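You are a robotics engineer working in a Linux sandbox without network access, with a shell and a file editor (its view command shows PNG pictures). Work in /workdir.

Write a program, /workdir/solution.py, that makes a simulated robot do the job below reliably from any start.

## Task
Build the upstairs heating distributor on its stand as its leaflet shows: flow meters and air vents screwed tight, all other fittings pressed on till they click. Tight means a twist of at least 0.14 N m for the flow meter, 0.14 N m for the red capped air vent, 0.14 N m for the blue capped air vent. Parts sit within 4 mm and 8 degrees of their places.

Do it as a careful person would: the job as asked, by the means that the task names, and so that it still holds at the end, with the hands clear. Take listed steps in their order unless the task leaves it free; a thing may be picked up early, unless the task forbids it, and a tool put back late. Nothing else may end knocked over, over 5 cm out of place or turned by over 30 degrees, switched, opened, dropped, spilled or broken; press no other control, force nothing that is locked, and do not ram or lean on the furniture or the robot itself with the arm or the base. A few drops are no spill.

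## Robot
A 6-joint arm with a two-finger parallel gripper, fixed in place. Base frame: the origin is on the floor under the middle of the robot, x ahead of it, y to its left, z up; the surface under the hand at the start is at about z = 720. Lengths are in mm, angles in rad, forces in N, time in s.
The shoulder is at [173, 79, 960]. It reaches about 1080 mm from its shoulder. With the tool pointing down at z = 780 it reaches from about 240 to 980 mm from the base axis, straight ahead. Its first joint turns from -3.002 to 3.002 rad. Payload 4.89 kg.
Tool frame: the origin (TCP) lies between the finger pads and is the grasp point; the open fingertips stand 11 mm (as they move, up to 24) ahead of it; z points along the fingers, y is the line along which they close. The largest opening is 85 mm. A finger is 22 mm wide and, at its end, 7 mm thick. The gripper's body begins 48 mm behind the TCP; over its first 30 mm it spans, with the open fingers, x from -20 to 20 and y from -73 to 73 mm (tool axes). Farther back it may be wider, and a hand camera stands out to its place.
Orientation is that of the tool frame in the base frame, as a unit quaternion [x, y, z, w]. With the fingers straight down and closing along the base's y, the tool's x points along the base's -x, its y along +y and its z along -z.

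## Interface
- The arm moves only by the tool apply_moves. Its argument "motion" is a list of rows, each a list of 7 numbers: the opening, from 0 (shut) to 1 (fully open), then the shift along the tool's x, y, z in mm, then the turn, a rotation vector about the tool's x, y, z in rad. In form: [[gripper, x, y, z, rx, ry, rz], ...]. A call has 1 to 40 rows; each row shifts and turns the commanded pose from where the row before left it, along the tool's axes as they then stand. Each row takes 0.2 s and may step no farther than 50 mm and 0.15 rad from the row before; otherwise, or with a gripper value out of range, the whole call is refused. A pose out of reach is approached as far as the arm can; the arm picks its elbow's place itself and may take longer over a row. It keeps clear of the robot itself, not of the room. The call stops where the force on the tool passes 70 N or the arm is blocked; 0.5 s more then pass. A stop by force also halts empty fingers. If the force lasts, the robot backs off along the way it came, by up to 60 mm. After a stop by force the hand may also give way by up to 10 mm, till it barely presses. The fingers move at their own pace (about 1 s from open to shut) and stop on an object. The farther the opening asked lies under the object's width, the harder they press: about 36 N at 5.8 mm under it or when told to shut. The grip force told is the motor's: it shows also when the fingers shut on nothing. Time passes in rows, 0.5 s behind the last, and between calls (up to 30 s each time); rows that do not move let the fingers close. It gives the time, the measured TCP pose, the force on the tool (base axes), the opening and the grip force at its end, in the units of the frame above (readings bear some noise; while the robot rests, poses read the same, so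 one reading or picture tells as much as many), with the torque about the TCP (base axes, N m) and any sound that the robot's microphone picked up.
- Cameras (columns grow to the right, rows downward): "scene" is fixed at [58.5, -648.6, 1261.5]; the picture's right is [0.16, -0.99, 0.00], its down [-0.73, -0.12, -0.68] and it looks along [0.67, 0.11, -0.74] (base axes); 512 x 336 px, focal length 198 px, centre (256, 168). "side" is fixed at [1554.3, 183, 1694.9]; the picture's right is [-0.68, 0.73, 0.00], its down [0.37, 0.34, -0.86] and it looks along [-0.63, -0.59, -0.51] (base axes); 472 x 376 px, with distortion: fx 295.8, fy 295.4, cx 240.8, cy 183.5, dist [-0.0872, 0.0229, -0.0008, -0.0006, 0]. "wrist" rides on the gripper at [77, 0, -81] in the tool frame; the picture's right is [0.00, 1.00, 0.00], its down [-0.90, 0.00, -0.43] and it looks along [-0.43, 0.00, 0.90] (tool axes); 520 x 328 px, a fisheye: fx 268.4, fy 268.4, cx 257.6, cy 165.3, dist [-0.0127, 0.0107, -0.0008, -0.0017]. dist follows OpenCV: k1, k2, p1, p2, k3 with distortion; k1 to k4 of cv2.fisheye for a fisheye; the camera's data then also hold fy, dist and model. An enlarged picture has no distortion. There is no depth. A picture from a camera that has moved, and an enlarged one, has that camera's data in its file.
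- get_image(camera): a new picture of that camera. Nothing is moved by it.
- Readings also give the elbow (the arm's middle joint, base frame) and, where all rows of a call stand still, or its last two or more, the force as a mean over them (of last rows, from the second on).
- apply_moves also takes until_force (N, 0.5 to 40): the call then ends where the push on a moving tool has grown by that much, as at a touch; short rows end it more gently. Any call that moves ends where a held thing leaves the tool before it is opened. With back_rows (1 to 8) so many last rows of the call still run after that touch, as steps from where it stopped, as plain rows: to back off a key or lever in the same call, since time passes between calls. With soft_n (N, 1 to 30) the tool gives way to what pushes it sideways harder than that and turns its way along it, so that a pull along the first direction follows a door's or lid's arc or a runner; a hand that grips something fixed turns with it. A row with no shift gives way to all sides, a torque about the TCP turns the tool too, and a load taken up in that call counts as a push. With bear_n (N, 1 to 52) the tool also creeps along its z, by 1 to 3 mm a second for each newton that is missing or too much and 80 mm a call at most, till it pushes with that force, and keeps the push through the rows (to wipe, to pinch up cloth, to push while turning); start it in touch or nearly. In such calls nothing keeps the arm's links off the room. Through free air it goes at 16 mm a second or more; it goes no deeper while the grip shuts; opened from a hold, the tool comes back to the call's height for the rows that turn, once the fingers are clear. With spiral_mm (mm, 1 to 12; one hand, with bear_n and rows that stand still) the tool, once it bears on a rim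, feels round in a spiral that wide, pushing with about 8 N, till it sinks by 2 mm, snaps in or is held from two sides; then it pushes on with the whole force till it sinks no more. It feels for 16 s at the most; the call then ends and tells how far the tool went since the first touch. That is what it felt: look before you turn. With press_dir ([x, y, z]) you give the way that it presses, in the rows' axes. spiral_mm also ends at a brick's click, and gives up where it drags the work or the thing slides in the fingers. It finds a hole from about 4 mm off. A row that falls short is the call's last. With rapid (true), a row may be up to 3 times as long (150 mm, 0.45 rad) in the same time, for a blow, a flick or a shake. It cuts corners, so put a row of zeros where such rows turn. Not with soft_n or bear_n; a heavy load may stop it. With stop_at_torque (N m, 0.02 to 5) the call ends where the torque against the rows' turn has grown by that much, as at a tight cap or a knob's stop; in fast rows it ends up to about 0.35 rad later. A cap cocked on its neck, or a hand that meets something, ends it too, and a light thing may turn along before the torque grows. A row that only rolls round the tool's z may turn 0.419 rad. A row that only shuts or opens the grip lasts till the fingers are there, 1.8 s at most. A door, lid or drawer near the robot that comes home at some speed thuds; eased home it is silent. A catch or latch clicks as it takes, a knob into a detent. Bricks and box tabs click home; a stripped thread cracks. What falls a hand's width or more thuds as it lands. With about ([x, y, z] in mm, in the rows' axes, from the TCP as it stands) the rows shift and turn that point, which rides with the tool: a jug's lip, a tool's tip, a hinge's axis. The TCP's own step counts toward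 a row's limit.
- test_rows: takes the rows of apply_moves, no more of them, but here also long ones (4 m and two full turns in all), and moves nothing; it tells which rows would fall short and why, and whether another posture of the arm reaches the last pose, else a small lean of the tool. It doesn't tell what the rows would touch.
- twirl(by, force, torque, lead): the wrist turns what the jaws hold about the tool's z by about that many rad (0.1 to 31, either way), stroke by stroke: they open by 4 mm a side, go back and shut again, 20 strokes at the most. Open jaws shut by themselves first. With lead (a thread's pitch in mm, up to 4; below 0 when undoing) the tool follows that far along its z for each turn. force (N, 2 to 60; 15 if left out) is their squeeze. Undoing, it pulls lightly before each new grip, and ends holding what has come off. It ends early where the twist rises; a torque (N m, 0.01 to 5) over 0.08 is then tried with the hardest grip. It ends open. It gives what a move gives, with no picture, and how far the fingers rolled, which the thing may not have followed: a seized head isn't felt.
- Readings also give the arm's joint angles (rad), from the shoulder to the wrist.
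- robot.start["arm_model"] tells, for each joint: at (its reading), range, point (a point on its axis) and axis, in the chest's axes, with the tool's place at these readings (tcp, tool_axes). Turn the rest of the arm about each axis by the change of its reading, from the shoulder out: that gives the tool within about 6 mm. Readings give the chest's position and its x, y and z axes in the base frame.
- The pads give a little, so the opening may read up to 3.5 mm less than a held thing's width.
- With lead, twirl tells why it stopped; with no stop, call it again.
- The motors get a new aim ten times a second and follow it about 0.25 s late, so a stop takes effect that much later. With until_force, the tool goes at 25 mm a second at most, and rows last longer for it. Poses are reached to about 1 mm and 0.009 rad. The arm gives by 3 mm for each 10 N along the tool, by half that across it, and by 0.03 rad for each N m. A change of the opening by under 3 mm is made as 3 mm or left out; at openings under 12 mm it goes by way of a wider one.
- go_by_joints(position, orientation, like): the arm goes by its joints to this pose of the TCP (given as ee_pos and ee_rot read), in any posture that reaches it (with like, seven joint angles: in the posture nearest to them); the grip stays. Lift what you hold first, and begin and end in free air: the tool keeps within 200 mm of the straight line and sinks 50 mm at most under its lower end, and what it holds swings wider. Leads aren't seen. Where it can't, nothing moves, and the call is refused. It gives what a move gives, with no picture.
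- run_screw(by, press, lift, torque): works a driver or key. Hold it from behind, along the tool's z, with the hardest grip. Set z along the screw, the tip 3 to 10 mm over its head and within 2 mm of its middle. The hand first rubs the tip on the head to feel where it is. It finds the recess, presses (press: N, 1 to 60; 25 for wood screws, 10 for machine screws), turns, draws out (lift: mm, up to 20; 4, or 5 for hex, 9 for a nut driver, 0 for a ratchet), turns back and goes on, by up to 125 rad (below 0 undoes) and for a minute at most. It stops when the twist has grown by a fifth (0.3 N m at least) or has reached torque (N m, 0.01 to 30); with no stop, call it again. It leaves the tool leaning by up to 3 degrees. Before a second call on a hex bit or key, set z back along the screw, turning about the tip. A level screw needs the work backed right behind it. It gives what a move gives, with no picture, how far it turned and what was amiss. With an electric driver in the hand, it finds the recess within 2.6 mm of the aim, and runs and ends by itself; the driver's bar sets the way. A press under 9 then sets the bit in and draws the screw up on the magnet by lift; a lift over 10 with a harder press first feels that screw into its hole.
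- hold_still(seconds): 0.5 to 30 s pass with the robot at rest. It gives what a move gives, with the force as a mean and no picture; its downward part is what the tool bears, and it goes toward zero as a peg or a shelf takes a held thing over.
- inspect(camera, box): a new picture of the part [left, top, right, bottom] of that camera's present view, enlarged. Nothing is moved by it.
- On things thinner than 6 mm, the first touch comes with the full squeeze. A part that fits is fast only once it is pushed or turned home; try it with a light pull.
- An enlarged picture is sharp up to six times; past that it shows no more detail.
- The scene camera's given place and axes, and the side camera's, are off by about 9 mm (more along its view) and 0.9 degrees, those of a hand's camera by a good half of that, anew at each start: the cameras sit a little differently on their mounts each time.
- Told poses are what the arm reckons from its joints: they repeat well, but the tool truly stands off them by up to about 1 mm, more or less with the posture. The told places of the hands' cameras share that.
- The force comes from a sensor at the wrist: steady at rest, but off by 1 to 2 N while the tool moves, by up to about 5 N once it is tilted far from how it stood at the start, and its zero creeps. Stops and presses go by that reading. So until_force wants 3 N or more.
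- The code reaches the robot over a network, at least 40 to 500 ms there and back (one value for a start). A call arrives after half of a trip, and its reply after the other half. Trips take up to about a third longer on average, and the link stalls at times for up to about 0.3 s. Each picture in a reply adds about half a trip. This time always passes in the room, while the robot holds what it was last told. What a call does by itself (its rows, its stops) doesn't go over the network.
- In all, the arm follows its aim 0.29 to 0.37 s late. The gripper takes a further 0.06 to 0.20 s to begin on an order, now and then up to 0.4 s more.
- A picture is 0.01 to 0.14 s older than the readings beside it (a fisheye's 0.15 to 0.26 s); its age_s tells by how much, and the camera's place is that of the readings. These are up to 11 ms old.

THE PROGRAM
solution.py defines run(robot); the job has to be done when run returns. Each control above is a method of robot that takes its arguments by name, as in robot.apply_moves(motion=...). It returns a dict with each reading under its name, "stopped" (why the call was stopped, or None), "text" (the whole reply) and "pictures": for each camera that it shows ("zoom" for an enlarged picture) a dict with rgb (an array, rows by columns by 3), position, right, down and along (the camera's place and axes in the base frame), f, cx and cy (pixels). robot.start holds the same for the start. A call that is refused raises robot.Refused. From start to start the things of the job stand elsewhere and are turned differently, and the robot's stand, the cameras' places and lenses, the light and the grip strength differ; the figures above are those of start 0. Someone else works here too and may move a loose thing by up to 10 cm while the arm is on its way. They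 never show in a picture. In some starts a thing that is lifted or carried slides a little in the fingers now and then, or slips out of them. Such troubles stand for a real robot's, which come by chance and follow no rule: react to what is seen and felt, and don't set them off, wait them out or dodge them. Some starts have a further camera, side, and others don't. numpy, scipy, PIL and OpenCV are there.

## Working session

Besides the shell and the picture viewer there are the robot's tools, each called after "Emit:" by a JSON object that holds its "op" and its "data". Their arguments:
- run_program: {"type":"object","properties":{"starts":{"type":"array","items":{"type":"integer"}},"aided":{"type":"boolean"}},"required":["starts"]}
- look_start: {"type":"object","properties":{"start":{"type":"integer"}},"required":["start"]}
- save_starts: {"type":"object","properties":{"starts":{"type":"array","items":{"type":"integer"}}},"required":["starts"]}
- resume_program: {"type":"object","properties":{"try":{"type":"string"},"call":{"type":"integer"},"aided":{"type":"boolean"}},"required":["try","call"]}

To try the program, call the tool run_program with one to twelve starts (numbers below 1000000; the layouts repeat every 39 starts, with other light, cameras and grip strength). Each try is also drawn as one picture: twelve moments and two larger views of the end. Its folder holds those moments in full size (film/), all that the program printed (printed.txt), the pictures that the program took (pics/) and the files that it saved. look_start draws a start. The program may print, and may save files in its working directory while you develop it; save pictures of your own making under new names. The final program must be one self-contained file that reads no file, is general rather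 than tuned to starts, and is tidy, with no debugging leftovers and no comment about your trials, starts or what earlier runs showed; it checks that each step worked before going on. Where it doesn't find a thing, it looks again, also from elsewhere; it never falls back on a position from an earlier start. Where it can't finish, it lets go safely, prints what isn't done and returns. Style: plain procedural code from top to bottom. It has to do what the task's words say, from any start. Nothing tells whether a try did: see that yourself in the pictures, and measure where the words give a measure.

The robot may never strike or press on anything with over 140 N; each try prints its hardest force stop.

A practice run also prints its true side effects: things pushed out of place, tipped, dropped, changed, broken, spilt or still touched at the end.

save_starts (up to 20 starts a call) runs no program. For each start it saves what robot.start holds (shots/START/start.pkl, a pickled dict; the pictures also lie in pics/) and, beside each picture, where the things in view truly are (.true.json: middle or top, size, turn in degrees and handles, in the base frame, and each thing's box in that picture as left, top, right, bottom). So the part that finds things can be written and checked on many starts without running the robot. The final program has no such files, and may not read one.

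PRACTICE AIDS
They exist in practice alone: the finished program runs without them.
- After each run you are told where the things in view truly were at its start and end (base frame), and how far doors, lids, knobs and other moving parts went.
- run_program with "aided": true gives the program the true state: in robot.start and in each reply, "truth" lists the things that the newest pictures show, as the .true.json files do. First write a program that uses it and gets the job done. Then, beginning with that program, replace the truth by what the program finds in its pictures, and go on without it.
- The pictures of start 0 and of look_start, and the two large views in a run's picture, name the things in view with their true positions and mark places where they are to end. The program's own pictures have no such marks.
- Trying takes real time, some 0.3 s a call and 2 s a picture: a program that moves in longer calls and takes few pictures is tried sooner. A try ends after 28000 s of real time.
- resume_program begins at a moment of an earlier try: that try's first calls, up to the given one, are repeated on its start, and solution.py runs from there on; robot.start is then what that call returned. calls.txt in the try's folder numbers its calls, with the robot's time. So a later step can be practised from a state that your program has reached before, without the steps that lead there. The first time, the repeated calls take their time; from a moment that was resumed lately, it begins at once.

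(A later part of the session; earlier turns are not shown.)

```bash
cd /workdir && cat src/c_vision.py src/d_motion.py
```

```text
# -------------------------------------------------------------------------------------------------------- vision

EDGE = 5


def new_view(picture):
    """A picture with its camera, its paints and the hand's pose and opening at the time."""
    told = np.eye(4)
    told[:3, :3] = Rotation.from_matrix(np.c_[picture['right'], picture['down'], picture['along']]).as_matrix()
    told[:3, 3] = picture['position']
    lens = np.array([[picture['f'], 0, picture['cx'] - .5], [0, picture['f'], picture['cy'] - .5], [0, 0, 1]])
    rgb = np.ascontiguousarray(picture['rgb'], np.uint8)
    paints = paints_of(rgb, picture['f'] / max(told[2, 3] - TOP, 100))
    return SimpleNamespace(rgb=rgb, told=told, lens=lens, paints=paints, tool=S.tool, width=S.width)


def paints_of(rgb, scale):
    """How much each pixel looks like each paint, from 0 to 100, judged against the green of the table near it."""
    smooth = cv2.GaussianBlur(rgb.astype(np.float32), (0, 0), .8)
    r, g, b = np.log(smooth + 6).transpose(2, 0, 1)
    green, warm = 2 * g - r - b, r - b
    glare = ramp(smooth[..., 0], 225, 240) * ramp(r - g, -.01, .01)
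    greenish = (green > .14) & (green < .55) & (g > 3.7) & (glare < .5)
    if S.tint is None:      # the table is the coolest of all that is greenish
        S.tint = [.25, np.quantile(np.append(warm[greenish], .15), .3), 5]
    table = greenish & (abs(warm - S.tint[1]) < .12)
    if table.mean() > .08:
        S.tint = [np.median(value[table]) for value in (green, warm, g)]
    window = (int(80 * scale),) * 2
    level = (cv2.blur(g * table, window) + .02 * S.tint[2]) / (cv2.blur(table.astype(np.float32), window) + .02)
    red = ramp(-green, .05, .22) * ramp(r - g, .06, .14)
    green, light = green / S.tint[0], g - level
    bright = np.maximum(ramp(light, .25, .4), glare)
    faded = S.tint[1] * (1 - bright)        # a colour cast fades where the picture is bright
    warm = warm - warm.clip(np.minimum(faded, S.tint[1]), np.maximum(faded, S.tint[1]))
    plain = (1 - ramp(abs(warm), .13, .26)) * (1 - red)
    neutral = plain * (1 - ramp(green - .15 * ramp(-light, .1, .4), .35, .7))
    dark = (1 - ramp(light, -1.05, -.7)) * (1 - ramp(abs(warm), .25, .45))
    paints = np.zeros(g.shape + (8,), np.float32)
    paints[..., GREEN] = (plain - neutral) * (1 - dark) * (1 - bright)
    paints[..., RED] = red
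    paints[..., BLUE] = ramp(-warm, .16, .36)
    paints[..., BRASS] = np.maximum(ramp(warm, .13, .26), glare * ramp(warm, -.04, .04)) * (1 - red)
    paints[..., WHITE] = np.maximum(neutral * (.6 * ramp(light, -.7, -.3) + .4 * ramp(light, 0, .2)), plain * bright)
    paints[..., GREY] = neutral * ramp(light, -1.2, -.8) * (1 - .6 * ramp(light, 0, .2))
    paints[..., BLACK] = np.maximum(neutral * (1 - .45 * ramp(light, -.35, -.1) - .55 * ramp(light, -.08, .1)), dark)
    paints[..., ANY] = .5 - .5 * paints[..., GREEN]
    return (100 * paints).astype(np.int8)


def camera(view):
    return view.told @ S.mount_fix


def pixels(view, points):
    seen = placed(inv(camera(view)), points) @ view.lens.T
    return seen[..., :2] / np.maximum(seen[..., 2:], 1)


def rays(view, uv):
    return unit(np.c_[uv, np.ones(len(uv))] @ inv(view.lens).T @ camera(view)[:3, :3].T)


def outline(view, solids, grow=0):
    """Which pixels of a view the solids cover."""
    mask = np.zeros(view.rgb.shape[:2], np.uint8)
    for corners, _ in solids:
        fill(mask, pixels(view, corners), 1)
    return cv2.dilate(mask, np.ones((2 * grow + 1, 2 * grow + 1), np.uint8)) > 0


def hand_outline(view):
    return outline(view, solids_of(hand_shape(view.width), view.tool), int(view.lens[0, 0] / 90))


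def sample(view, image, points):
    """An image's values at the pixels where a view sees the points (rows by columns by 3); 0 outside."""
    uv = pixels(view, points).astype(np.float32)
    return cv2.remap(image.astype(np.float32), uv[..., 0], uv[..., 1], cv2.INTER_LINEAR)


def edges_of(rgb, scale):
    """How much of an edge lies between each pixel and its neighbour below, and its neighbour to the right."""
    blur = max(.6, scale / 3)
    smooth = cv2.GaussianBlur(np.log(rgb + np.float32(25)), (0, 0), blur)
    down, right = (norm(np.diff(smooth, axis=axis, append=smooth.take([-1], axis)), axis=2) for axis in (0, 1))
    slope = np.hypot(down, right) + 1e-6
    strength = slope / (slope + .2 / (blur + .6)) - .2
    return strength * down / slope, strength * right / slope


def off_ground(view):
    """Which pixels of a view look past the table's edge, or at something large that stands on it."""
    plane = (view.lens @ (inv(camera(view)) @ S.map_pose)[:3])[:, [0, 1, 3]] * (CELL, CELL, 1)
    return cv2.warpPerspective(S.ground.astype(np.uint8), plane, view.rgb.shape[1::-1]) == 0


def evidence(view, shape, pose, others, margin):
    """The part of a view around a shape: its edges, and each pixel's gain if a paint covers what is expected there."""
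    corners = placed(pose, np.vstack([corners for corners, _ in shape]))
    eye = camera(view)[:3, 3]
    scale = view.lens[0, 0] / norm(corners.mean(0) - eye)
    uv = pixels(view, corners)
    size = np.array(view.rgb.shape[1::-1])
    low = np.clip(uv.min(0) - margin * scale, 0, size - 2).astype(int)
    high = np.clip(uv.max(0) + margin * scale, low + 2, size).astype(int)
    window = np.s_[low[1]:high[1], low[0]:high[0]]
    ground, floor = np.full(view.rgb.shape[:2], GREEN, np.uint8), corners[:, 2].min() + 13
    for solid, paint in sorted(others, key=top_of):
        if solid[:, 2].max() < floor:
            fill(ground, pixels(view, solid), paint)
    ground = ground[window][..., None]
    paints = view.paints[window].astype(np.int16)
    expected = np.take_along_axis(paints, ground, 2)
    gain = np.zeros(paints.shape[:2] + (9,), np.int16)
    gain[..., :ANY] = paints[..., :ANY] - expected - (100 - expected - paints[..., :ANY]).clip(0) // 4
    gain[..., ANY] = ((50 - 1.5 * expected) * (ground == GREEN))[..., 0]
    if others:
        unknown = off_ground(view)[window] & (ground[..., 0] == GREEN)
        gain[unknown, WHITE:], paints[unknown] = 0, 0
    shown = ~(hand_outline(view) | outline(view, [solid for solid in others if top_of(solid) > floor], 1))[window]
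    own = sorted({paint for _, paint in shape} - {ANY, GREY})
    return SimpleNamespace(gain=(gain * shown[..., None]).ravel(), cells=np.arange(0, gain.size, 9).reshape(shown.shape),
                           edges=[edge * shown for edge in edges_of(view.rgb[window], scale)], shown=shown,
                           alike=(paints * (np.arange(8) != ground))[..., own].max(-1),
                           eye=eye, lens=view.lens @ inv(camera(view))[:3], low=low, scale=scale)


def drawing(patch, shape, pose):
    """The paints that a shape would show in a patch of a view; 8 where it doesn't reach."""
    image = np.full(patch.cells.shape, 8, np.uint8)
    lens, eye = patch.lens @ pose, (patch.eye - pose[:3, 3]) @ pose[:3, 2]
    for corners, paint in sorted(shape, key=lambda solid: -abs(solid[0][0, 2] + solid[0][-1, 2] - 2 * eye)):
        seen = corners @ lens[:, :3].T + lens[:, 3]
        fill(image, seen[:, :2] / seen[:, 2:] - patch.low, paint)
    return image


def score(patches, shape, pose):
    """How well a shape's paints and edges match the patches, in square millimetres."""
    total = 0
    for patch in patches:
        image = drawing(patch, shape, pose)
        down, right = patch.edges
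        edges = down[:-1][image[1:] != image[:-1]].sum() + right[:, :-1][image[:, 1:] != image[:, :-1]].sum()
        total += patch.gain.take(patch.cells + image).sum() / 100 / patch.scale ** 2 + EDGE * edges / patch.scale
    return total


def quality(patches, shape, pose):
    """How well a shape explains the views: inside its outline and round it, where its paints must end; up to 1 each."""
    inside, around, area = [np.zeros(1)], [np.zeros(1)], 0
    for patch in patches:
        image = drawing(patch, shape, pose)
        gap = cv2.distanceTransform((image == 8).astype(np.uint8), cv2.DIST_L2, 3) / patch.scale
        inside.append(patch.gain.take(patch.cells + image)[(image < ANY) & patch.shown])
        around.append(100 - patch.alike[(gap > 2) & (gap < 6) & patch.shown])
        area += (image < ANY).sum()
    inside, around = np.concatenate(inside), np.concatenate(around)
    return inside.sum() / max(len(inside), area / 2) / 100, around.mean() / 100


def fit(patches, shape, pose, step, finest, free=(0, 1, 5), axes=np.eye(3)):
    """Shifts (0, 1, 2) and turns (3, 4, 5) a shape along and about the axes till it matches the patches best."""
    corners = np.vstack([corners for corners, _ in shape])
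    centre, lever = (corners.min(0) + corners.max(0)) / 2, np.ptp(corners, axis=0).max() / 3
    best = score(patches, shape, pose)
    for _ in range(60):
        moved = False
        for way, sign in product(free, (1, -1)):
            trial = pose.copy()
            if way < 3:
                trial[:3, 3] += sign * step * axes[:, way]
            else:
                trial[:3, :3] = Rotation.from_rotvec(sign * step / lever * axes[:, way - 3]).as_matrix() @ pose[:3, :3]
                trial[:3, 3] += (pose - trial)[:3, :3] @ centre
            value = score(patches, shape, trial)
            if value > best:
                best, pose, moved = value, trial, True
        if not moved:
            step /= 2
            if step < finest:
                break
    return pose, best


def crossing(a, b, uv_a, uv_b):
    """Where the rays through matching pixels of two views come closest, and by how much they miss each other."""
    eye_a, eye_b, ray_a, ray_b = camera(a)[:3, 3], camera(b)[:3, 3], rays(a, uv_a), rays(b, uv_b)
    across = np.cross(ray_a, ray_b)
    square = (across ** 2).sum(1) + 1e-9
    along = (np.cross(eye_b - eye_a, ray_b) * across).sum(1) / square
    return eye_a + ray_a * along[:, None], across @ (eye_b - eye_a) / np.sqrt(square)


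def calibrate(views):
    """Finds how the camera truly sits on the wrist: rays to the same feature must meet, on the table if it lies there."""
    sift = cv2.SIFT_create(900, contrastThreshold=.012, enable_precise_upscale=True)
    features = [sift.detectAndCompute(cv2.cvtColor(view.rgb, cv2.COLOR_RGB2GRAY), (~hand_outline(view)).astype(np.uint8))
                for view in views]
    pairs = []
    for (a, (spots_a, looks_a)), (b, (spots_b, looks_b)) in combinations(zip(views, features), 2):
        if min(len(spots_a), len(spots_b)) < 20 or not 60 < norm((a.told - b.told)[:3, 3]) < 420:
            continue
        matches = [m for m, n in cv2.BFMatcher().knnMatch(looks_a, looks_b, k=2) if m.distance < .7 * n.distance]
        if len(matches) >= 12:
            uv_a = np.array([spots_a[m.queryIdx].pt for m in matches])
            uv_b = np.array([spots_b[m.trainIdx].pt for m in matches])
            points, miss = crossing(a, b, uv_a, uv_b)
            good = (abs(miss) < 25) & (points[:, 2] > TOP - 70) & (points[:, 2] < TOP + 280)
            pairs.append((a, b, uv_a[good], uv_b[good]))

    if not pairs:
        return np.inf

    def misses(fix, levelling):
        S.mount_fix = frame(*fix)
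        points, miss = map(np.concatenate, zip(*[crossing(*pair) for pair in pairs]))
        height = points[:, 2] - TOP
        return np.r_[miss, levelling * np.where(height < 6, height, height - 12.2).clip(-5, 5)]

    fix = np.zeros(6)
    for width, levelling in ((3, 0), (1, 0), (.4, .15)):
        fix = least_squares(misses, fix, loss='cauchy', f_scale=width, x_scale=[1, 1, 1, .003, .003, .003],
                            args=(levelling,), ftol=1e-5).x
    return np.median(abs(np.split(misses(fix, 0), 2)[0]))


def blobs(mask):
    """Middle, direction, length and width of each patch of a map."""
    count, labels = cv2.connectedComponents(mask.astype(np.uint8))
    found = []
    for label in range(1, count):
        points = np.argwhere(labels == label)[:, ::-1] * CELL
        if len(points) > 8:
            spread, axes = np.linalg.eigh(np.cov(points.T))
            found.append((points.mean(0), axes[:, 1], *np.sqrt(12 * spread[::-1].clip(0))))
    return found


def plane_under(view):
    """A grid of points under a view, at the height of the stand's board."""
    x, y = np.meshgrid(*camera(view)[:2, 3, None] + np.arange(-750, 750, CELL))
    return np.dstack([x, y, np.full(x.shape, TOP + 12)])


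def spot_stand(view):
    """The stand's rough pose from its red and its blue label, or None."""
    plane = plane_under(view)
    labels = []
    for paint in (RED, BLUE):
        mask = cv2.morphologyEx((sample(view, view.paints[..., paint], plane) > 25).astype(np.uint8),
                                cv2.MORPH_CLOSE, np.ones((7, 7), np.uint8))
        labels.append([(centre + plane[0, 0, :2], way) for centre, way, length, width in blobs(mask)
                       if 45 < length < 100 and width < 32])
    best, stand = .35, None
    for (red, red_way), (blue, blue_way) in product(*labels):
        across = unit(red - blue)
        if abs(norm(red - blue) - 83) < 12 and abs(across @ red_way) + abs(across @ blue_way) < .4:
            pose = frame(*(red - 12 * across), TOP, np.arctan2(-across[0], across[1]))
            patches = [evidence(view, STAND, pose, [], 30)]
            pose = fit(patches, STAND, pose, 4, 1)[0]
            if quality(patches, STAND, pose)[0] > best:
                best, stand = quality(patches, STAND, pose)[0], pose
    return stand


def fit_bar(kind, pose, views, free):
    """A bar's pose by the rings and studs of its ports, and how well they match."""
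    ports = SHAPES[kind][:8]
    patches = [evidence(view, ports, pose, [], 16) for view in views]
    pose = fit(patches, ports, pose, 2, .05, free, pose[:3, :3])[0]
    return pose, quality(patches, ports, pose)[0]


def spot_bar(kind, views):
    """A loose bar's pose from its row of four rings, which lie 50 mm apart at their true height, or None."""
    shape, paint = SHAPES[kind], RED if kind == 'flow bar' else BLUE
    guesses = []
    for view, height in product(views, (46, 70, 95, 120)):
        mask = cv2.morphologyEx((sample(view, view.paints[..., paint], S.grid + height * UP) > 40).astype(np.uint8),
                                cv2.MORPH_CLOSE, np.ones((5, 5), np.uint8))
        rings = np.array([centre for centre, _, length, _ in blobs(mask) if 14 < length < 42]).reshape(-1, 2)
        for a, b in combinations(rings, 2):
            if abs(norm(a - b) - 150) < 7 and all(norm(rings - (a + (b - a) * k / 3), axis=1).min() < 8 for k in (1, 2)):
                guesses += [S.map_pose @ frame(*(a + b) / 2, height - 34, np.arctan2(*way[::-1])) for way in (a - b, b - a)]
    views = best_views(views, np.median([pose[:3, 3] for pose in guesses], 0) + 34 * UP, 4) if guesses else []
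    if not views:
        return None
    patches = [evidence(view, shape, frame(*guesses[0][:3, 3]), [], 260) for view in views]
    guesses = sorted(guesses, key=lambda guess: -score(patches, shape, guess))[:4]
< truncated lines 294-332 >
... bare_table(view, points):
    """For each point (rows by columns by 3), whether the view sees the table's green through it."""
    return sample(view, cv2.erode(((view.paints[..., GREEN] > 75) & ~hand_outline(view)).astype(np.uint8),
                                  np.ones((2, 2), np.uint8)), points) > .99


def map_clutter(views):
    """Maps the height of all that stands on the table, and where the table is bare."""
    heights = [np.zeros(S.grid.shape[:2], np.float32)] * 2
    for a, b in zip(views, views[1:]):
        if 50 < norm((a.told - b.told)[:3, 3]) < 190 and norm(turn_between(a.told, b.told)) < .7:
            points = stereo_points(a, b)
            points = points[(points[:, 2] > TOP + 6) & (points[:, 2] < TOP + 330)]
            points = np.resize(points, (len(points) // 100 + 1, 100, 3))
            points = points[sum(bare_table(view, points) for view in views) == 0]
            heights.append(np.zeros_like(heights[0]))
            np.maximum.at(heights[-1], cells_of(points), points[:, 2] - TOP)
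    near = [cv2.dilate(height, np.ones((3, 3), np.uint8)) for height in heights]
    agreed = [height * (sum((abs(other - height) < 6 + height / 15) & (other > 0) for other in near) >= 2) for height in heights]
    S.clutter = cv2.morphologyEx(np.max(agreed, 0), cv2.MORPH_CLOSE, np.ones((3, 3), np.uint8))
    tall = cv2.morphologyEx(S.clutter * (S.clutter > 70), cv2.MORPH_CLOSE, np.ones((13, 13), np.uint8))
    S.bare = sum(bare_table(view, S.grid) for view in views) >= 1
    S.bare = cv2.morphologyEx(S.bare.astype(np.uint8), cv2.MORPH_CLOSE, np.ones((3, 3), np.uint8)) > 0
    patches = cv2.connectedComponents(cv2.erode(S.bare.astype(np.uint8), np.ones((5, 5), np.uint8)))[1]
    table = np.zeros(S.bare.shape, np.uint8)
    fill(table, np.argwhere((patches > 0) & (np.bincount(patches.ravel())[patches] > 1500))[:, ::-1], 1)
    S.table = table > 0
    S.bare &= S.table
    S.ground = S.table & (cv2.morphologyEx(S.bare.astype(np.uint8), cv2.MORPH_CLOSE, np.ones((33, 33), np.uint8)) > 0)
    S.clutter = np.max([S.clutter, tall, np.float32(25) * (S.table & ~S.bare)], 0)
    S.clutter[(gap_to(height_map(solids_of(STAND, S.stand)) > 0) < 10) & (S.clutter < 110)] = 0
    S.clutter[distance_out(S.grid) < 215] = 0


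def seeds(views, paint):
    """Points over the table where the views show a lump of a paint, with bare table near it and nothing known on it."""
    total, weight, green = np.zeros((3,) + S.grid.shape[:2], np.float32)
    plane = np.dstack([S.grid[..., :2], level_under(S.grid) + 20])
    solids = known_solids()[1:]
    for view in views:
        shown = ~hand_outline(view) & ~outline(view, solids)
        trust = sample(view, shown, plane) * unit(camera(view)[:3, 3] - plane)[..., 2] ** 16
        total += trust * sample(view, view.paints[..., paint], plane)
        green += trust * sample(view, np.maximum(view.paints[..., GREEN], view.paints[..., BRASS]), plane)
        weight += trust
    lumps = cv2.GaussianBlur(total / (weight + 1e-4), (0, 0), 6 / CELL)
    peaks = (lumps > 20) & (lumps == cv2.dilate(lumps, np.ones((11, 11), np.uint8))) & (S.clutter < 70)
    peaks &= (cv2.blur(green, (33, 33)) > 25 * cv2.blur(weight, (33, 33))) & (gap_to(S.table) < 15)
    peaks &= norm(plane - S.stand[:3, 3], axis=-1) < 680
    return plane[peaks]


def anchor_of(kind):
    """The middle of the paint by which a kind is spotted, in its own axes."""
    paint = next(paint for paint, kinds in SEED_PAINTS.items() if kind in kinds)
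    return np.mean([corners.mean(0) for corners, own in SHAPES[kind] if own == paint], 0)


def match_part(kind, seed, views, others, likely=None):
    """The resting pose of a kind that fits the views best near a seed. A likely pitch wins a close contest."""
    shape, pitches = SHAPES[kind], PITCHES[family(kind)]
    likely = pitches[0] if likely is None else likely
    level = level_under([seed])[0]
    patches = [evidence(view, shape, resting(kind, *seed[:2], 0, 0, level), others, 40) for view in views]
    fits = []
    for pitch in pitches:
        spins = 1 if pitch % np.pi == 0 and family(kind) not in ('clip', 'handle') else 16
        guesses = resting(kind, 0, 0, np.arange(spins) * np.pi / 8, pitch, level)
        guesses[:, :2, 3] += seed[:2] - placed(guesses, [anchor_of(kind)])[:, 0, :2]
        usual = abs(pitch - likely) < .1
        for guess in sorted(guesses, key=lambda guess: -score(patches, shape, guess))[:4 if usual else 2]:
            pose, value = fit(patches, shape, guess, 3, .7)
            fits.append((value * (1 if usual else .9), len(fits), pose))
    pose, value = fit(patches, shape, max(fits)[2], .7, .12)
    (inside, around), value = quality(patches, shape, pose), value / len(views)
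    remote = ramp(norm((pose - S.stand)[:3, 3]), 450, 650)
    trust = (min(value / 1300, 1) + inside + 4 * around - 2 - remote) * (inside > .2) * (around > .7)
    return SimpleNamespace(kind=kind, pose=pose, score=value, trust=trust, views=len(views), quality=(inside, around))


def match_on_seat(part, seat, views):
    """The pose that fits the views best for a fitting that stands on or over a seat, and how well it fits."""
    shape = SHAPES[part.kind]
    patches = [evidence(view, shape, seat, known_solids(part), 20) for view in views]
    pose = fit(patches, shape, seat @ frame(z=3), 2, .2, (0, 1, 2))[0]
    return pose, quality(patches, shape, pose)[0] * (norm((pose - seat)[:2, 3]) < 6)


PITCHES = {'clip': (0, np.pi / 2, np.pi), 'vent': (np.pi / 2, 0), 'meter': (np.pi / 2, 0, 102 * DEG), 'actuator': (np.pi / 2, 0),
           'handle': (np.pi / 2, 0, np.pi), 'dial': (0, np.pi / 2, np.pi, 64 * DEG)}
SEED_PAINTS = {RED: ('meter', 'red vent', 'red handle'), BLUE: ('blue vent', 'blue handle'), BLACK: ('clip',),
               WHITE: ('actuator', 'red dial', 'blue dial')}


def along_needle(kind, pose, views):
    """A part's pose; that of an upright dial is turned so that its x runs along its red needle."""
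    if family(kind) != 'dial' or pose[2, 2] < .9:
        return pose
    turns, radii = np.meshgrid(np.arange(360) * DEG, np.arange(4, 12))
    face = placed(pose, np.dstack([radii * np.cos(turns), radii * np.sin(turns), np.full(radii.shape, 28)]))
    red = sum(sample(view, (view.rgb[..., 0] + 9.) / (view.rgb[..., 1] + 9.), face) for view in views).sum(0)
    return pose @ frame(yaw=np.convolve(np.tile(red, 3), np.hanning(15), 'same')[360:720].argmax() * DEG)


def spot_fittings(views, wary):
    """Gives poses to the missing fittings that the views show. Wary, it asks more where a close look has found none."""
    missing = [part for part in S.parts if part.pose is None]
    others, found = known_solids(), []
    for paint, kinds in SEED_PAINTS.items():
        kinds = [kind for kind in kinds if any(part.kind == kind for part in missing)]
        for seed in seeds(views, paint) if kinds else []:
            near = best_views(views, seed, 3)
            found += [match_part(kind, seed, near, others) for kind in kinds if near]
    distinct, beside_tall = [], gap_to(S.clutter > 150) < 15
    for match in sorted(found, key=lambda match: -match.score):
        doubt = .3 * sum(norm(middle(match) - place) < 25 for place in S.refuted)
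        if (match.trust > 2.5 + wary * doubt and not beside_tall[cells_of(middle(match))]
                and all(norm(middle(match) - middle(other)) > 22 for other in distinct)):
            match.trust -= doubt + .4 * (match.views == 1)
            distinct.append(match)
    for match in sorted(distinct, key=lambda match: -match.trust):
        for part in missing:
            if part.kind == match.kind and part.pose is None:
                part.pose = match.pose
                break
    return [middle(match) for match in distinct if not any(part.pose is match.pose for part in missing)]


# -------------------------------------------------------------------------------------------------------- motion

def note(reply, aim=None):
    """Keeps a reply's readings, and the pose that the next rows start from. Raises if the load is gone."""
    S.reply, S.width = reply, reply['width']
    S.heard += ' '.join(line for line in reply['text'].splitlines() if line.startswith('heard'))
    S.tool = frame(*reply['ee_pos'])
    S.tool[:3, :3] = Rotation.from_quat(reply['ee_rot']).as_matrix()
    S.aim = S.tool.copy()
    if aim is not None and not reply['stopped']:
        S.aim[:3, :3] = S.tool[:3, :3] @ Rotation.from_rotvec(turn_between(S.tool, aim).clip(-.007, .007)).as_matrix()
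        S.aim[:3, 3] += (aim - S.tool)[:3, 3].clip(-.7, .7)
    if S.held and (S.width < S.opening + 2.5 or 'left the tool' in (reply['stopped'] or '')):
        part, S.held = S.held, None
        part.pose, part.last_seen = None, S.tool[:3, 3]
        raise RuntimeError(f'the {part.kind} left the fingers')


def follow(poses, **options):
    """Moves the tool through the poses and tells whether something stopped it."""
    for first in range(0, len(poses), 40):
        batch = poses[first:first + 40]
        steps = inv(np.concatenate([[S.aim], batch[:-1]])) @ batch
        rows = np.c_[np.full(len(batch), S.opening / 85), steps[:, :3, 3], Rotation.from_matrix(steps[:, :3, :3]).as_rotvec()]
        note(S.robot.apply_moves(motion=rows.tolist(), **options), None if 'bear_n' in options else batch[-1])
        if S.reply['stopped'] or hindered():
            return True
    return False


def hindered():
    """Whether the arm's links met something in the last call, or its reach ended."""
    return any(sign in S.reply['text'] for sign in ('leant on', 'blocked', 'out of reach'))


def move_freely(poses):
    """Follows a way through free air. If something is in it, the arm goes back along it a little and raises."""
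    way = np.concatenate([[S.aim], poses])
    if follow(poses) or norm((S.tool - poses[-1])[:3, 3]) > 6:
        reached = norm((way - S.tool)[:, :3] * (100, 100, 100, 1), axis=(1, 2)).argmin()
        follow(in_steps(posture_of(np.concatenate([[S.aim], way[:max(reached, 1)][::-1][:4]])), 47, .14))
        raise RuntimeError('something was in the way of the arm')


def grip(opening):
    S.opening = min(opening, 85)
    follow(S.aim[None])


def sweep(goal):
    """Goes directly to a pose, where nothing can be in the way."""
    move_freely(in_steps(posture_of(np.array([S.aim, goal])), 47, .14))


def travel(goal):
    """Goes to a pose on a way that is clear of all that is mapped."""
    S.heading_for = goal
    map_room()
    load = placed(S.hold, load_points(S.held.kind)) if S.held else None
    chain = route(S.aim, goal, max(S.width, S.opening), load)
    if chain is None:
        raise RuntimeError('there is no clear way for the arm')
    move_freely(in_steps(chain, 47, .14))


def way_up(tools):
    """The steepest direction along the faces of the pads."""
    closing = tools[..., :3, 1]
    return unit(UP - closing * closing[..., 2:])


def backed_off(tools, distance):
    poses = tools + np.zeros(np.shape(distance) + (1, 1))
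    poses[..., :3, 3] += np.asarray(distance)[..., None] * way_up(tools)
    return poses


def back_off(distance):
    """Rises along the faces of the pads, gently at first, as far as the arm reaches."""
    poses = backed_off(S.aim, np.r_[3, 9, np.arange(20, distance - 5, 20), distance])
    reached = np.logical_and.accumulate(span_of(posture_of(poses)) < 815)
    if reached[0] and follow(poses[reached]):
        raise RuntimeError('the hand could not rise')


def height_over(goal):
    return (S.tool - goal)[:3, 3] @ way_up(goal)


def lower(goal, force, careful, beyond=0.):
    """Lowers the tool to a pose and beyond, the last part slowly, till the force grows. Tells how far above it ends."""
    above = (S.aim - goal)[:3, 3] @ way_up(goal)
    heights = np.r_[np.arange(above - 5, careful, -8), np.arange(min(careful, above - 1.5), -beyond, -1.5), -beyond]
    stopped = follow(backed_off(goal, heights), until_force=force)
    if hindered():
        raise RuntimeError('the arm could not go down')
    S.aim = backed_off(goal, height_over(goal) if stopped else -beyond)
    return height_over(goal)


def aiming(eye, target, heading):
    """The tool pose that puts the camera at an eye, looking at a target, with the picture's top toward a heading."""
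    along, heading = np.broadcast_arrays(unit(target - eye), np.stack([np.cos(heading), np.sin(heading), 0 * heading], -1))
    right = unit(np.cross(along, heading))
    pose = frame(np.zeros(along.shape[:-1]))
    pose[..., :3, :] = np.stack([right, np.cross(along, right), along, eye + 0 * along], -1)
    return pose @ inv(LENS)


def picture(half):
    """An enlarged picture of the middle of the wrist camera's view, once the arm has settled."""
    time.sleep(.5)
    box = [258 - half, max(165 - half, 0), 258 + half, min(165 + half, 328)]
    return new_view(S.robot.inspect(camera='wrist', box=box)['pictures']['zoom'])


def view_from(eye, target, heading, half):
    """A view from high over the table; the eye moves toward the robot or away from it as far as the arm needs."""
    inward = unit((SHOULDER - eye) * (1, 1, 0))
    eyes = eye + np.array(sorted(range(-200, 700, 10), key=abs))[:, None, None] * inward
    postures = posture_of(aiming(eyes, target, heading + np.array([0, .2, -.2])).reshape(-1, 4, 4))
    postures[:, 0] = postures[:, 0].clip(*HEADINGS)
    sweep(tool_at(postures[np.argmax(within_reach(postures) & (span_of(postures) < 797))]))
    return picture(half)


def viewpoint(point, distance, like, slant):
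    """The best tool pose to see a point from a distance, at about a slant and turned about like another, or None."""
    slants, sides, headings = np.meshgrid(np.array([0, 13, 25, 38, 50]) * DEG, *[np.arange(16) * np.pi / 8] * 2)
    ways = frame(yaw=sides.ravel(), pitch=slants.ravel())[:, :3, 2]
    tools = aiming(point + distance * ways, point, headings.ravel())
    sight = point + np.linspace(45, distance, 30)[:, None, None] * ways
    cost = (abs(slants.ravel() / DEG - slant) / 15 + Rotation.from_matrix((inv(like) @ tools)[:, :3, :3]).magnitude()
            + .3 * abs(posture_of(tools)[:, 5] - posture_of(like)[5]) + 4 * (1 - ramp(room_at(sight).min(0), 0, 25)))
    gaps = clearance(tools, 85)
    cost += 4 * (1 - ramp(gaps, 8, 30)) + 99 * (gaps < 8) + ramp(span_of(posture_of(tools)), 770, 813)
    cost += 2 * shunned(tools)
    return tools[cost.argmin()] if cost.min() < 99 else None


def look_at(point, distance, half, like=None, slant=25):
    """A close view of a point, from farther off if the hand has no room."""
    S.opening = 85
    map_room()
    for farther in (0, 60, 120, 200):
        tool = viewpoint(point, distance + farther, S.aim if like is None else like, slant)
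        if tool is not None:
            travel(tool)
            view = picture(half)
            bare = bare_table(view, S.grid) & S.table & (S.clutter < 70)
            S.clutter[bare], S.bare[bare] = 0, True
            return view
    raise RuntimeError('the camera gets no close view')
```

```bash
cd /workdir && sed -n 290,335p src/c_vision.py
```

```text
    if not views:
        return None
    patches = [evidence(view, shape, frame(*guesses[0][:3, 3]), [], 260) for view in views]
    guesses = sorted(guesses, key=lambda guess: -score(patches, shape, guess))[:4]
    pose = max((fit(patches, shape, guess, 4, 1, (0, 1, 2, 4, 5), guess[:3, :3]) for guess in guesses), key=lambda found: found[1])[0]
    level = frame(*pose[:3, 3], np.arctan2(pose[1, 0], pose[0, 0]))
    pose, match = max(fit_bar(kind, level, views, (0, 1, 2, 5)), fit_bar(kind, pose, views, range(6)),
                      key=lambda found: found[1] + .1 * (found[0][2, 2] > .9999))
    return pose if match > .17 else None


def best_views(views, point, count):
    """The views that show a point most closely and steeply, clear of the hand and of the picture's edges."""
    ranked = []
    for view in views:
        ray = camera(view)[:3, 3] - point
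        uv = pixels(view, point + 35 * np.array([[0, 0, 0], [1, 0, 0], [-1, 0, 0], [0, 1, 0], [0, -1, 0]])).astype(int)
        if (uv >= 0).all() and (uv < view.rgb.shape[1::-1]).all() and not hand_outline(view)[uv[:, 1], uv[:, 0]].any():
            line = point + np.linspace(.2, .8, 25)[:, None] * ray
            if (line[:, 2] - TOP > S.clutter[cells_of(line)]).all():
                ranked.append((unit(ray)[2] ** 3 * np.sqrt(view.lens[0, 0] / norm(ray)), len(ranked), view))
    return [view for _, _, view in sorted(ranked, reverse=True)[:count]]


def stereo_points(a, b):
    """The surface points that two neighbouring views agree on."""
    eye_a, eye_b = camera(a), camera(b)
    baseline, right = norm((eye_b - eye_a)[:3, 3]), unit((eye_b - eye_a)[:3, 3])
    down = unit(np.cross((eye_a + eye_b)[:3, 2], right))
    axes = np.c_[right, down, np.cross(right, down)]
    lens = np.array([[330, 0, 540], [0, 330, 330], [0, 0, 1.]])
    images = [cv2.warpPerspective(view.rgb * ~hand_outline(view)[..., None],
                                  lens @ axes.T @ eye[:3, :3] @ inv(view.lens), (880, 660))
              for view, eye in ((a, eye_a), (b, eye_b))]
    matcher = cv2.StereoSGBM_create(0, 16 * int(baseline / 9.6 + 1), 5, P1=600, P2=3200, disp12MaxDiff=1, preFilterCap=31,
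                                    uniquenessRatio=12, speckleWindowSize=200, speckleRange=2,
                                    mode=cv2.STEREO_SGBM_MODE_SGBM_3WAY)
    shift = matcher.compute(*images) / 16
    v, u = np.nonzero((shift > 20) & (cv2.erode(images[0].max(2), np.ones((7, 7), np.uint8)) > 0))
    return eye_a[:3, 3] + (np.c_[u, v, np.ones(len(u))] @ inv(lens).T * (330 * baseline / shift[v, u])[:, None]) @ axes.T


def bare_table(view, points):
    """For each point (rows by columns by 3), whether the view sees the table's green through it."""
    return sample(view, cv2.erode(((view.paints[..., GREEN] > 75) & ~hand_outline(view)).astype(np.uint8),
                                  np.ones((2, 2), np.uint8)), points) > .99
```

```bash
cd /workdir && cat src/e_plan.py src/f_find.py
```

```text
# ------------------------------------------------------------------------------------------------------ planning

# Where the pads can take each family: the pinch's pose (it closes along its y), its width, the spins about the
# part's axis that it allows, how far the fingertips may go past it, and what it costs. Parts go on by a free one.
ALL_ROUND, BOTH_WAYS = np.arange(24) * 15 * DEG, np.array([0, np.pi])
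PINCHES = {
    'bar': [(frame(-35, 0, 16), 32, BOTH_WAYS, (4, 12), 0)],
    'clip': [(frame(z=14), 55, BOTH_WAYS, (2, 6, 10), 0), (frame(z=18, yaw=np.pi / 2), 20, BOTH_WAYS, (3, 7), 3)],
    'vent': [(frame(z=25), 30, ALL_ROUND, (2, 6, 12), 0), (frame(z=25, roll=np.pi / 2), 50, BOTH_WAYS, (2, 7), 3)],
    'meter': [(frame(z=21), 26, ALL_ROUND, (1,), 0), (frame(z=21), 26, ALL_ROUND, (6,), -1),
              (frame(z=29, roll=np.pi / 2), 58, BOTH_WAYS, (2, 7), 3)],
    'actuator': [(frame(z=29), 40, ALL_ROUND, (2, 7, 12), 0), (frame(z=25.75, roll=np.pi / 2), 51.5, BOTH_WAYS, (4, 10), 3)],
    'handle': [(frame(z=15), 54, BOTH_WAYS, (-2, 2, 7), 0), (frame(z=9, yaw=np.pi / 2), 19, BOTH_WAYS, (1, 5), 0),
               (frame(z=8, roll=np.pi / 2), 16, BOTH_WAYS, (2, 6), 3)],
    'dial': [(frame(z=21), 37.5, ALL_ROUND, (2, 8), 0), (frame(z=14, roll=np.pi / 2), 28, BOTH_WAYS, (2, 8), 3)],
}
SCREWED = ('vent', 'meter')
STANDOFF = 60


def access_cost(tools, width, spare):
    """What it costs to come down to each pose with the fingers open by some spare, and to leave again."""
    gaps = clearance(tools, width)
    for height in (0, 15, 35, STANDOFF):
        alive = gaps > -1
        if alive.any():
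            gaps[alive] = np.minimum(gaps[alive], clearance(backed_off(tools[alive], height), width + spare))
    lean = np.arccos(-tools[:, 2, 2].clip(-1, 1)) / (45 * DEG)
    stretch = ramp(span_of(posture_of(tools)), 760, 813)
    cost = 6 * (1 - ramp(gaps, 0, 12)) ** 2 + 25 * (gaps < 1.5) + lean ** 2 + 2 * stretch ** 2 + 3 * shunned(tools)
    return np.where(gaps > -1, cost, np.inf)


def pinches_for(kind, pose):
    """The ways to take a part from above at a pose, whatever lies round it.

    Each has the tool's pose in the part's axes as it comes down, and as it holds. The two differ where a bar on
    its rests is met a little aslant, to spare the arm's reach, and then squares itself between the pads.
    """
    grasps, leans = [], np.array([0, 5, -5, 10, -10] if family(kind) == 'bar' and pose[2, 3] < TOP + 22 else [0]) * DEG
    for pinch, width, spins, depths, extra in PINCHES[family(kind)]:
        spin, swing, depth, lean = (a.ravel() for a in np.meshgrid(spins, np.arange(-24, 24) * 7.5 * DEG, depths, leans))
        pads = frame(yaw=spin) @ pinch if family(kind) != 'bar' else pinch @ frame(yaw=spin)
        hand = frame(pitch=swing) @ DOWN @ frame(z=depth - finger_reach(width))
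        poses, holds = pads @ frame(roll=lean) @ hand, pads @ hand
        tools = pose @ poses
        tilt = abs(tools[:, 2, 1])
        costs = extra + .25 * (max(depths) - depth) + 25 * tilt ** 2 + 10 * abs(lean)
        grasps += [SimpleNamespace(pose=poses[i], held=holds[i], width=width, free=not extra, swing=abs(swing[i]), cost=costs[i])
                   for i in np.flatnonzero((tools[:, 2, 2] < -np.cos(65 * DEG)) & (tilt < .55))]
    return grasps


def grasps_of(part):
    """The ways to take a part where it is, the cheapest first; none if it lies under something."""
    points = placed(part.pose, (load_points(part.kind) + MIDDLE[part.kind] / 4) / 1.25)
    if S.heights[cells_of(points)].max() > points[:, 2].max() - TOP + 15:
        return []
    grasps = pinches_for(part.kind, part.pose)
    for width in {grasp.width for grasp in grasps}:
        alike = [grasp for grasp in grasps if grasp.width == width]
        tools = part.pose @ np.array([grasp.pose for grasp in alike])
        for grasp, wide, narrow in zip(alike, access_cost(tools, width, 16), access_cost(tools, width, 9) + 1.5):
            grasp.cost, grasp.spare = grasp.cost + min(wide, narrow), 16 if wide < narrow else 9
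    return sorted((grasp for grasp in grasps if grasp.cost < np.inf), key=lambda grasp: grasp.cost)


def free_spots(part):
    """Places of bare table with room round them, near a part and the stand, and what each costs."""
    site = gap_to(height_map(planned_solids(SEATS)) > 0) < 20
    points, gap = S.grid[::4, ::4], gap_to(~S.bare | site | (S.heights > 0))[::4, ::4]
    reach = distance_out(points)
    cost = (norm(points - middle(part), axis=-1) / 250 + norm(points - S.stand[:3, 3], axis=-1) / 400
            + 8 * (1 - ramp(gap, 20, 80)) ** 2 + ((reach - 780).clip(0) / 60) ** 2 + ((480 - reach).clip(0) / 60) ** 2)
    cost[gap < 32] = np.inf
    spots = []
    while len(spots) < 16 and cost.min() < np.inf:
        spot = points.reshape(-1, 3)[cost.argmin()]
        spots.append((*spot[:2], cost.min()))
        cost[norm(points - spot, axis=-1) < 55] = np.inf
    return np.reshape(spots, (-1, 3))


def onward_cost(kind, goals):
    """What it costs at each of several poses, alike but for place and turn, to take a part for its next move."""
    upright = resting(kind, 0, 0, 0, 0)
    most = 1 if goals[0, 2, 2] > .9 else 61
    grasps = [grasp for grasp in pinches_for(kind, goals[0]) if grasp.free and grasp.swing < most * DEG
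              and off_table(np.array([goals[0], upright]) @ grasp.pose, grasp.width + 12).all()]
    grasps = sorted(grasps, key=lambda grasp: grasp.cost)[:16]
    costs = [access_cost(goals @ grasp.pose, grasp.width, 12) + (grasp.swing / (45 * DEG)) ** 2 for grasp in grasps]
    return np.min(costs + [np.full(len(goals), 40.)], 0)


def cheapest(part, grasps, goals, goal_costs, final):
    """The cheapest move of a part to one of the goals by one of the grasps, or None."""
    best = None
    for grasp in grasps:
        bound = best.cost if best else np.inf
        tools = goals @ grasp.held
        hopeful = np.flatnonzero((grasp.cost + goal_costs < bound) & (tools[:, 2, 2] < -np.cos(65 * DEG)))
        if len(hopeful):
            rolls = abs(posture_of(tools[hopeful])[:, 5] - posture_of(part.pose @ grasp.pose)[5])
            costs = grasp.cost + goal_costs[hopeful] + access_cost(tools[hopeful], grasp.width, 9) + .15 * rolls
            if costs.min() < bound:
                best = SimpleNamespace(part=part, grasp=grasp, goal=goals[hopeful[costs.argmin()]], cost=costs.min(), final=final)
    return best


def plan(part, seat=None):
    """A part's next move: onto a seat if it stands upright, else to a free spot, nearer to upright if possible."""
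    map_room(part)
    kind, grasps, upright = family(part.kind), grasps_of(part), part.pose[2, 2] > .9
    if seat is not None and (upright or kind == 'bar'):
        spins = {'bar': [0], 'dial': [0], 'clip': BOTH_WAYS, 'handle': BOTH_WAYS}.get(kind, ALL_ROUND)
        most = 1 if kind in SCREWED else 46 if kind == 'bar' else 16
        fitting = [grasp for grasp in grasps if grasp.free and grasp.swing < most * DEG]
        move = cheapest(part, fitting, seat @ frame(yaw=spins), np.zeros(len(spins)), True)
        if move:
            return move
    spots = free_spots(part)
    if kind == 'bar' or not len(spots) or not grasps:
        return None
    x, y, cost = np.repeat(spots, 12, 0).T
    yaw = np.tile(ALL_ROUND[::2], len(spots))
    options = [(resting(part.kind, x, y, yaw, 0), 10)]
    if part.pose[2, 2] < -.7:
        options = [(resting(part.kind, x, y, yaw, pitch), 20) for pitch in (np.pi / 2, -np.pi / 2)]
    if not upright:
        level = placed(part.pose, CORNERS[part.kind])[:, 2].min()
        options.append((frame(x, y, TOP, yaw) @ frame(*-middle(part)[:2], -level) @ part.pose, 28))
    moves = []
    for goals, extra in options:
        if not moves or min(move.cost for move in moves) > extra + cost.min():
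            moves += filter(None, [cheapest(part, grasps, goals, extra + cost + onward_cost(part.kind, goals), False)])
    return min(moves, key=lambda move: move.cost, default=None)


def hemmed_in(part):
    """Whether a loose fitting will be hard to take once all that comes before its turn is on the stand."""
    turn = max(index for index, seat in enumerate(SEATS) if seat[0] == part.kind)
    planned = planned_solids(SEATS[:turn])
    if family(part.kind) == 'bar' or gap_to(height_map(planned) > 0)[cells_of(middle(part))] > 80:
        return False
    map_room(part, planned=planned)
    return not any(grasp.cost < (8 if part.pose[2, 2] > .9 else 5) for grasp in grasps_of(part))


def lies_far(part):
    """Whether a loose fitting lies farther off than the hand reaches when it points straight down."""
    return family(part.kind) != 'bar' and distance_out(middle(part)) > 925


def plan_fetching(part):
    """The move that fetches a far fitting by hand, or None if the arm gets no good hold of it."""
    move = plan(part)
    return move if move and move.grasp.cost < 12 else None


def courses_of(part):
    """The ways to push a fitting: where it goes, where the pushing face looks, and how unsure that is.

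    What lies on its round side rolls away from an oblique face: it goes about along its axis, or the way it rolls.
    """
    x, y, z = part.pose[:3, 2]
    if abs(z) > .7 or family(part.kind) in ('clip', 'handle'):
        return np.c_[ALL_ROUND, ALL_ROUND, 0 * ALL_ROUND]
    ways = [(veer, skew, (veer / 20) ** 2 + (skew / 9) ** 2) for veer in (0, 25, -25) for skew in range(-12, 13, 6)]
    ways += [(90, 90 + skew, (skew / 25) ** 2) for skew in range(-54, 55, 18)]
    return np.array([(np.arctan2(y, x) + half + course * DEG, np.arctan2(y, x) + half + facing * DEG, doubt)
                     for half in BOTH_WAYS for course, facing, doubt in ways])


def best_stroke(part, hold):
    """The best way to draw a fitting nearer with the side of a held bar, whose far end dips down behind it."""
    centre, corners, courses = middle(part), placed(part.pose, CORNERS[part.kind]), courses_of(part)
    courses = courses[np.cos(courses[:, 0] - np.arctan2(*(SHOULDER - centre)[1::-1])) > .25]
    options = product(courses, (1, -1), (-242, 174), np.array([6, 11, 16, 22]) * DEG, np.array([0, 10, 20, 30]) * DEG)
    course, facing, doubt, side, end, dip, lean = np.array([(*first, *rest) for first, *rest in options]).T
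    way, depths = frame(yaw=course)[:, :3, 0], frame(yaw=facing)[:, :3, 0] @ corners.T
    weights = np.exp(depths.min(1, keepdims=True) - depths)
    contact = weights @ corners[:, :2] / weights.sum(1, keepdims=True)
    gap = 12 + (corners[:, 2].max() - TOP) * np.tan(lean)
    bar = (frame(*contact.T, TOP, facing - side * np.pi / 2) @ frame(40 - 65 * dip, -side * gap, 3, 0, dip, -side * lean)
           @ frame(y=-16 * side) @ frame(yaw=np.pi * (end < 0)) @ frame(-end))
    starts, load = bar @ inv(hold), placed(hold, load_points('return bar'))
    costs = 40 * dip ** 2 + 12 * lean ** 2 + doubt + 3 * shunned(starts)
    best, gaps = SimpleNamespace(cost=np.inf), np.where(within_reach(posture_of(starts)), 15., -99)
    for length in range(-15, 166, 15):
        alive, shifts = np.flatnonzero(gaps > 1.5), frame(*((length + 15) * way).T)
        if not len(alive):
            break
        tools, moved = (shifts @ starts)[alive], placed(shifts[alive], np.r_[[centre], corners[::5]] - 15 * way[alive, None])
        for poses in (tools, backed_off(tools, STANDOFF)):
            gaps[alive] = np.minimum(gaps[alive], clearance(poses, 32, load))
        if length >= 30:
            room = np.minimum(room_at(moved).min(1), gap_to(~S.table)[cells_of(moved[:, 0])] - 10)
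            gaps[alive[room < 3]] = -99
            totals = (costs[alive] + 6 * (1 - ramp(gaps[alive], 0, 12)) ** 2 + 8 * (1 - ramp(room, 0, 30)) ** 2 + length / 50
                      + (distance_out(moved[:, 0]) - 945).clip(0) / 5 + np.where(gaps[alive] > 1.5, 0, np.inf))
            index = totals.argmin()
            if totals[index] < best.cost:
                best = SimpleNamespace(cost=totals[index], start=starts[alive[index]], way=way[alive[index]], length=length,
                    info=(np.array([course-np.arctan2(S.stand[1,0],S.stand[0,0]), facing-course, dip, lean])[:, alive[index]] / DEG, doubt[alive[index]], length, gaps[alive[index]], room[index]))
    return best


def plan_raking(bar, part):
    """The best way to take a bar out of its cradles to draw a fitting nearer with it, or None."""
    map_room(bar)
    grasps = {(grasp.held[0, 2].round(2), grasp.held[1, 1].round()): grasp for grasp in grasps_of(bar)[::-1]
              if grasp.swing < 46 * DEG and grasp.cost < 8}
    map_room(bar, part)
    moves = [SimpleNamespace(part=bar, grasp=grasp, cost=grasp.cost + best_stroke(part, inv(grasp.held)).cost)
             for grasp in grasps.values()]
    return min((move for move in moves if move.cost < np.inf), key=lambda move: move.cost, default=None)


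# ------------------------------------------------------------------------------------------------ finding things

ON_SEAT = .25       # the least match of a fitting that stands on its seat


def rise():
    """Lifts the hand high over the table."""
    posture = posture_of(S.aim)
    posture[2] += max(0, TOP + 480 - S.aim[2, 3])
    posture[1] = min(posture[1], np.sqrt(800 ** 2 - posture[2] ** 2))
    sweep(tool_at(posture))


def find_stand():
    """Looks down for the stand, first where the hand is, then from over other parts of the table that it has seen."""
    facing, seen = np.arctan2(*(S.aim[:3, 3] - SHOULDER)[1::-1]), []
    for share, reach in ((.5, 600), (.25, 600), (.75, 600), (.5, 600), (.3, 800), (.7, 800), (.5, 800)):
        below, S.tint = frame(*SHOULDER[:2], TOP, facing), None
        view = view_from(*placed(below, [(560, 0, 600), (reach, 0, 0)]), facing + np.pi, 225)
        S.stand = spot_stand(view)
        if S.stand is not None:
            return
        plane = plane_under(view)
        x, y, _ = (plane[bare_table(view, plane)] - SHOULDER).T
        seen += list(np.arctan2(y, x)[abs(np.hypot(x, y) - 660) < 120])
        facing = np.quantile(seen or [facing], share)
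    raise RuntimeError('the stand is nowhere to be seen')


def scan():
    """Two rows of overlapping views of the whole table, and some of the stand."""
    stations = [((x, -110, 500), (x, -110, 0), -90, 170) for x in range(-420, 481, 150)]
    stations += [((x, 170, 520), (x, 170, 0), 90, 190) for x in range(480, -421, -150)]
    stations += [((x, y, 440), (-20, -70, 20), heading, 135)
                 for x, y, heading in ((-150, -70, 90), (0, 60, 45), (150, -70, 0), (0, -200, 45), (-60, -40, 180))]
    yaw = np.arctan2(S.stand[1, 0], S.stand[0, 0])
    rise()
    return [view_from(*placed(S.stand, [eye, target]), yaw + heading * DEG, half) for eye, target, heading, half in stations]


def spot_missing(views, wary=False):
    """Gives poses to the missing parts that the views show, and takes their outlines off the map of clutter."""
    missing = [part for part in S.parts if part.pose is None]
    for part in missing:
        if family(part.kind) == 'bar':
            part.pose = spot_bar(part.kind, views)
    strangers = spot_fittings(views, wary)
    for part in missing:
        if part.pose is not None:
            near = (gap_to(height_map(solids_of(SHAPES[part.kind], part.pose)) > 0) < 12) & (S.clutter < 75)
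            if family(part.kind) == 'bar':
                offsets = abs(placed(inv(part.pose), S.grid)[..., :2] - (-35, 0))
                rests, near = ((offsets < size).all(-1) & (S.clutter < 75) for size in ((220, 45), (45, 40)))
                S.clutter[rests] = S.clutter[rests].clip(0, 20)
            S.clutter[near] = 0
            S.bare |= near & S.table
    S.clutter = np.where(S.clutter < 70, cv2.morphologyEx(S.clutter, cv2.MORPH_OPEN, np.ones((5, 5), np.uint8)), S.clutter)
    return strangers


def survey():
    rise()
    find_stand()
    views = scan()
    if calibrate(views) > 1.5:
        raise RuntimeError('the views do not agree with each other')
    S.stand = fit([evidence(view, STAND, S.stand, [], 25) for view in views[-5:]], STAND, S.stand, 2, .1)[0]
    lay_grid()
    map_clutter(views)
    S.refuted = 3 * spot_missing(views)
    S.surveyed = True


def search(part):
    """Looks for a missing part: round the place where it was last seen, from several sides, then all over the table."""
    if part.last_seen is not None:
        ground, views, part.last_seen = np.r_[part.last_seen[:2], TOP + 20], [], None
        for distance, slant, turn in ((380, 0, 0), (330, 25, 90), (300, 25, 90), (260, 38, 90)):
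            views.append(look_at(ground, distance, 165, S.aim @ frame(yaw=turn * DEG), slant))
            if len(views) > 1:
                spot_missing(views, True)
            if part.pose is not None:
                return
        for seat in SEATS[2:]:
            if seat[0] == part.kind and not is_filled(seat) and norm((seat_pose(seat)[:3, 3] - ground)[:2]) < 40:
                pose, match = match_on_seat(part, seat_pose(seat), views)
                if match > ON_SEAT:
                    part.pose = pose
                    return
    spot_missing(scan())


def refute(part):
    """Gives up what was believed about a part's pose. It will be looked for from there."""
    part.pose, part.last_seen = None, middle(part)
    S.refuted.append(part.last_seen)


def recheck(part, like):
    """Looks closely at a loose part and corrects its pose. Gives the view, or None if the part isn't there."""
    rough, part.last_seen, bar = part.pose, middle(part), family(part.kind) == 'bar'
    view = look_at(placed(rough, [(0, 0, 34)])[0], 240, 165, like) if bar else look_at(middle(part), 200, 120, like)
    if bar:
        pose, match = fit_bar(part.kind, rough, [view], (0, 1, 5))
        seen = match > .2
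    elif part.last_seen[2] > TOP + 50:
        pose, match = match_on_seat(part, rough, [view])
        seen = match > ON_SEAT
    else:
        match = match_part(part.kind, placed(rough, [anchor_of(part.kind)])[0], [view], known_solids(part),
                           np.arccos(rough[2, 2].clip(-1, 1)))
        pose, seen = match.pose, match.trust > 2.4
    if not seen:
        refute(part)
        S.setbacks.append(view.tool)
        return None
    part.pose = along_needle(part.kind, pose, [view])
    return view


def confirm(part, views):
    """Refines a part's pose with a last view from over it. Raises if that doesn't show it."""
    shape = SHAPES[part.kind]
    if family(part.kind) == 'bar':
        pose = fit_bar(part.kind, part.pose, views, (0, 1, 2, 4, 5))[0]
        match = fit_bar(part.kind, pose, views[-1:], ())[1]
    else:
        patches = [evidence(view, shape, part.pose, known_solids(part), 15) for view in views]
        pose = fit(patches, shape, part.pose, .7, .1)[0]
        match = quality(patches[-1:], shape, pose)[0]
    if match < .15:
        raise RuntimeError(f'the {part.kind} is no longer where it was')
    part.pose = along_needle(part.kind, pose, views)


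def measure_bar(bar, seat):
    """Measures the pose of a bar on the stand, and tells whether it lies right down in its cradles."""
    point = placed(seat, [(0, 0, 34)])[0]
    views = [look_at(point, 220, 150, S.stand @ frame(yaw=yaw) @ DOWN) for yaw in (np.pi / 2, -np.pi / 2)]
    bar.pose, match = fit_bar(bar.kind, seat, views, (0, 1, 2, 4, 5))
    off = inv(seat) @ bar.pose
    if match < .2:
        bar.pose, bar.last_seen = None, point
    elif (abs(off[:3, 3]) < 4.5).all() and abs(off[2, 0]) < 2 * DEG:
        bar.pose = fit_bar(bar.kind, seat, views, (0, 1, 5))[0]
        return True
    return False
```

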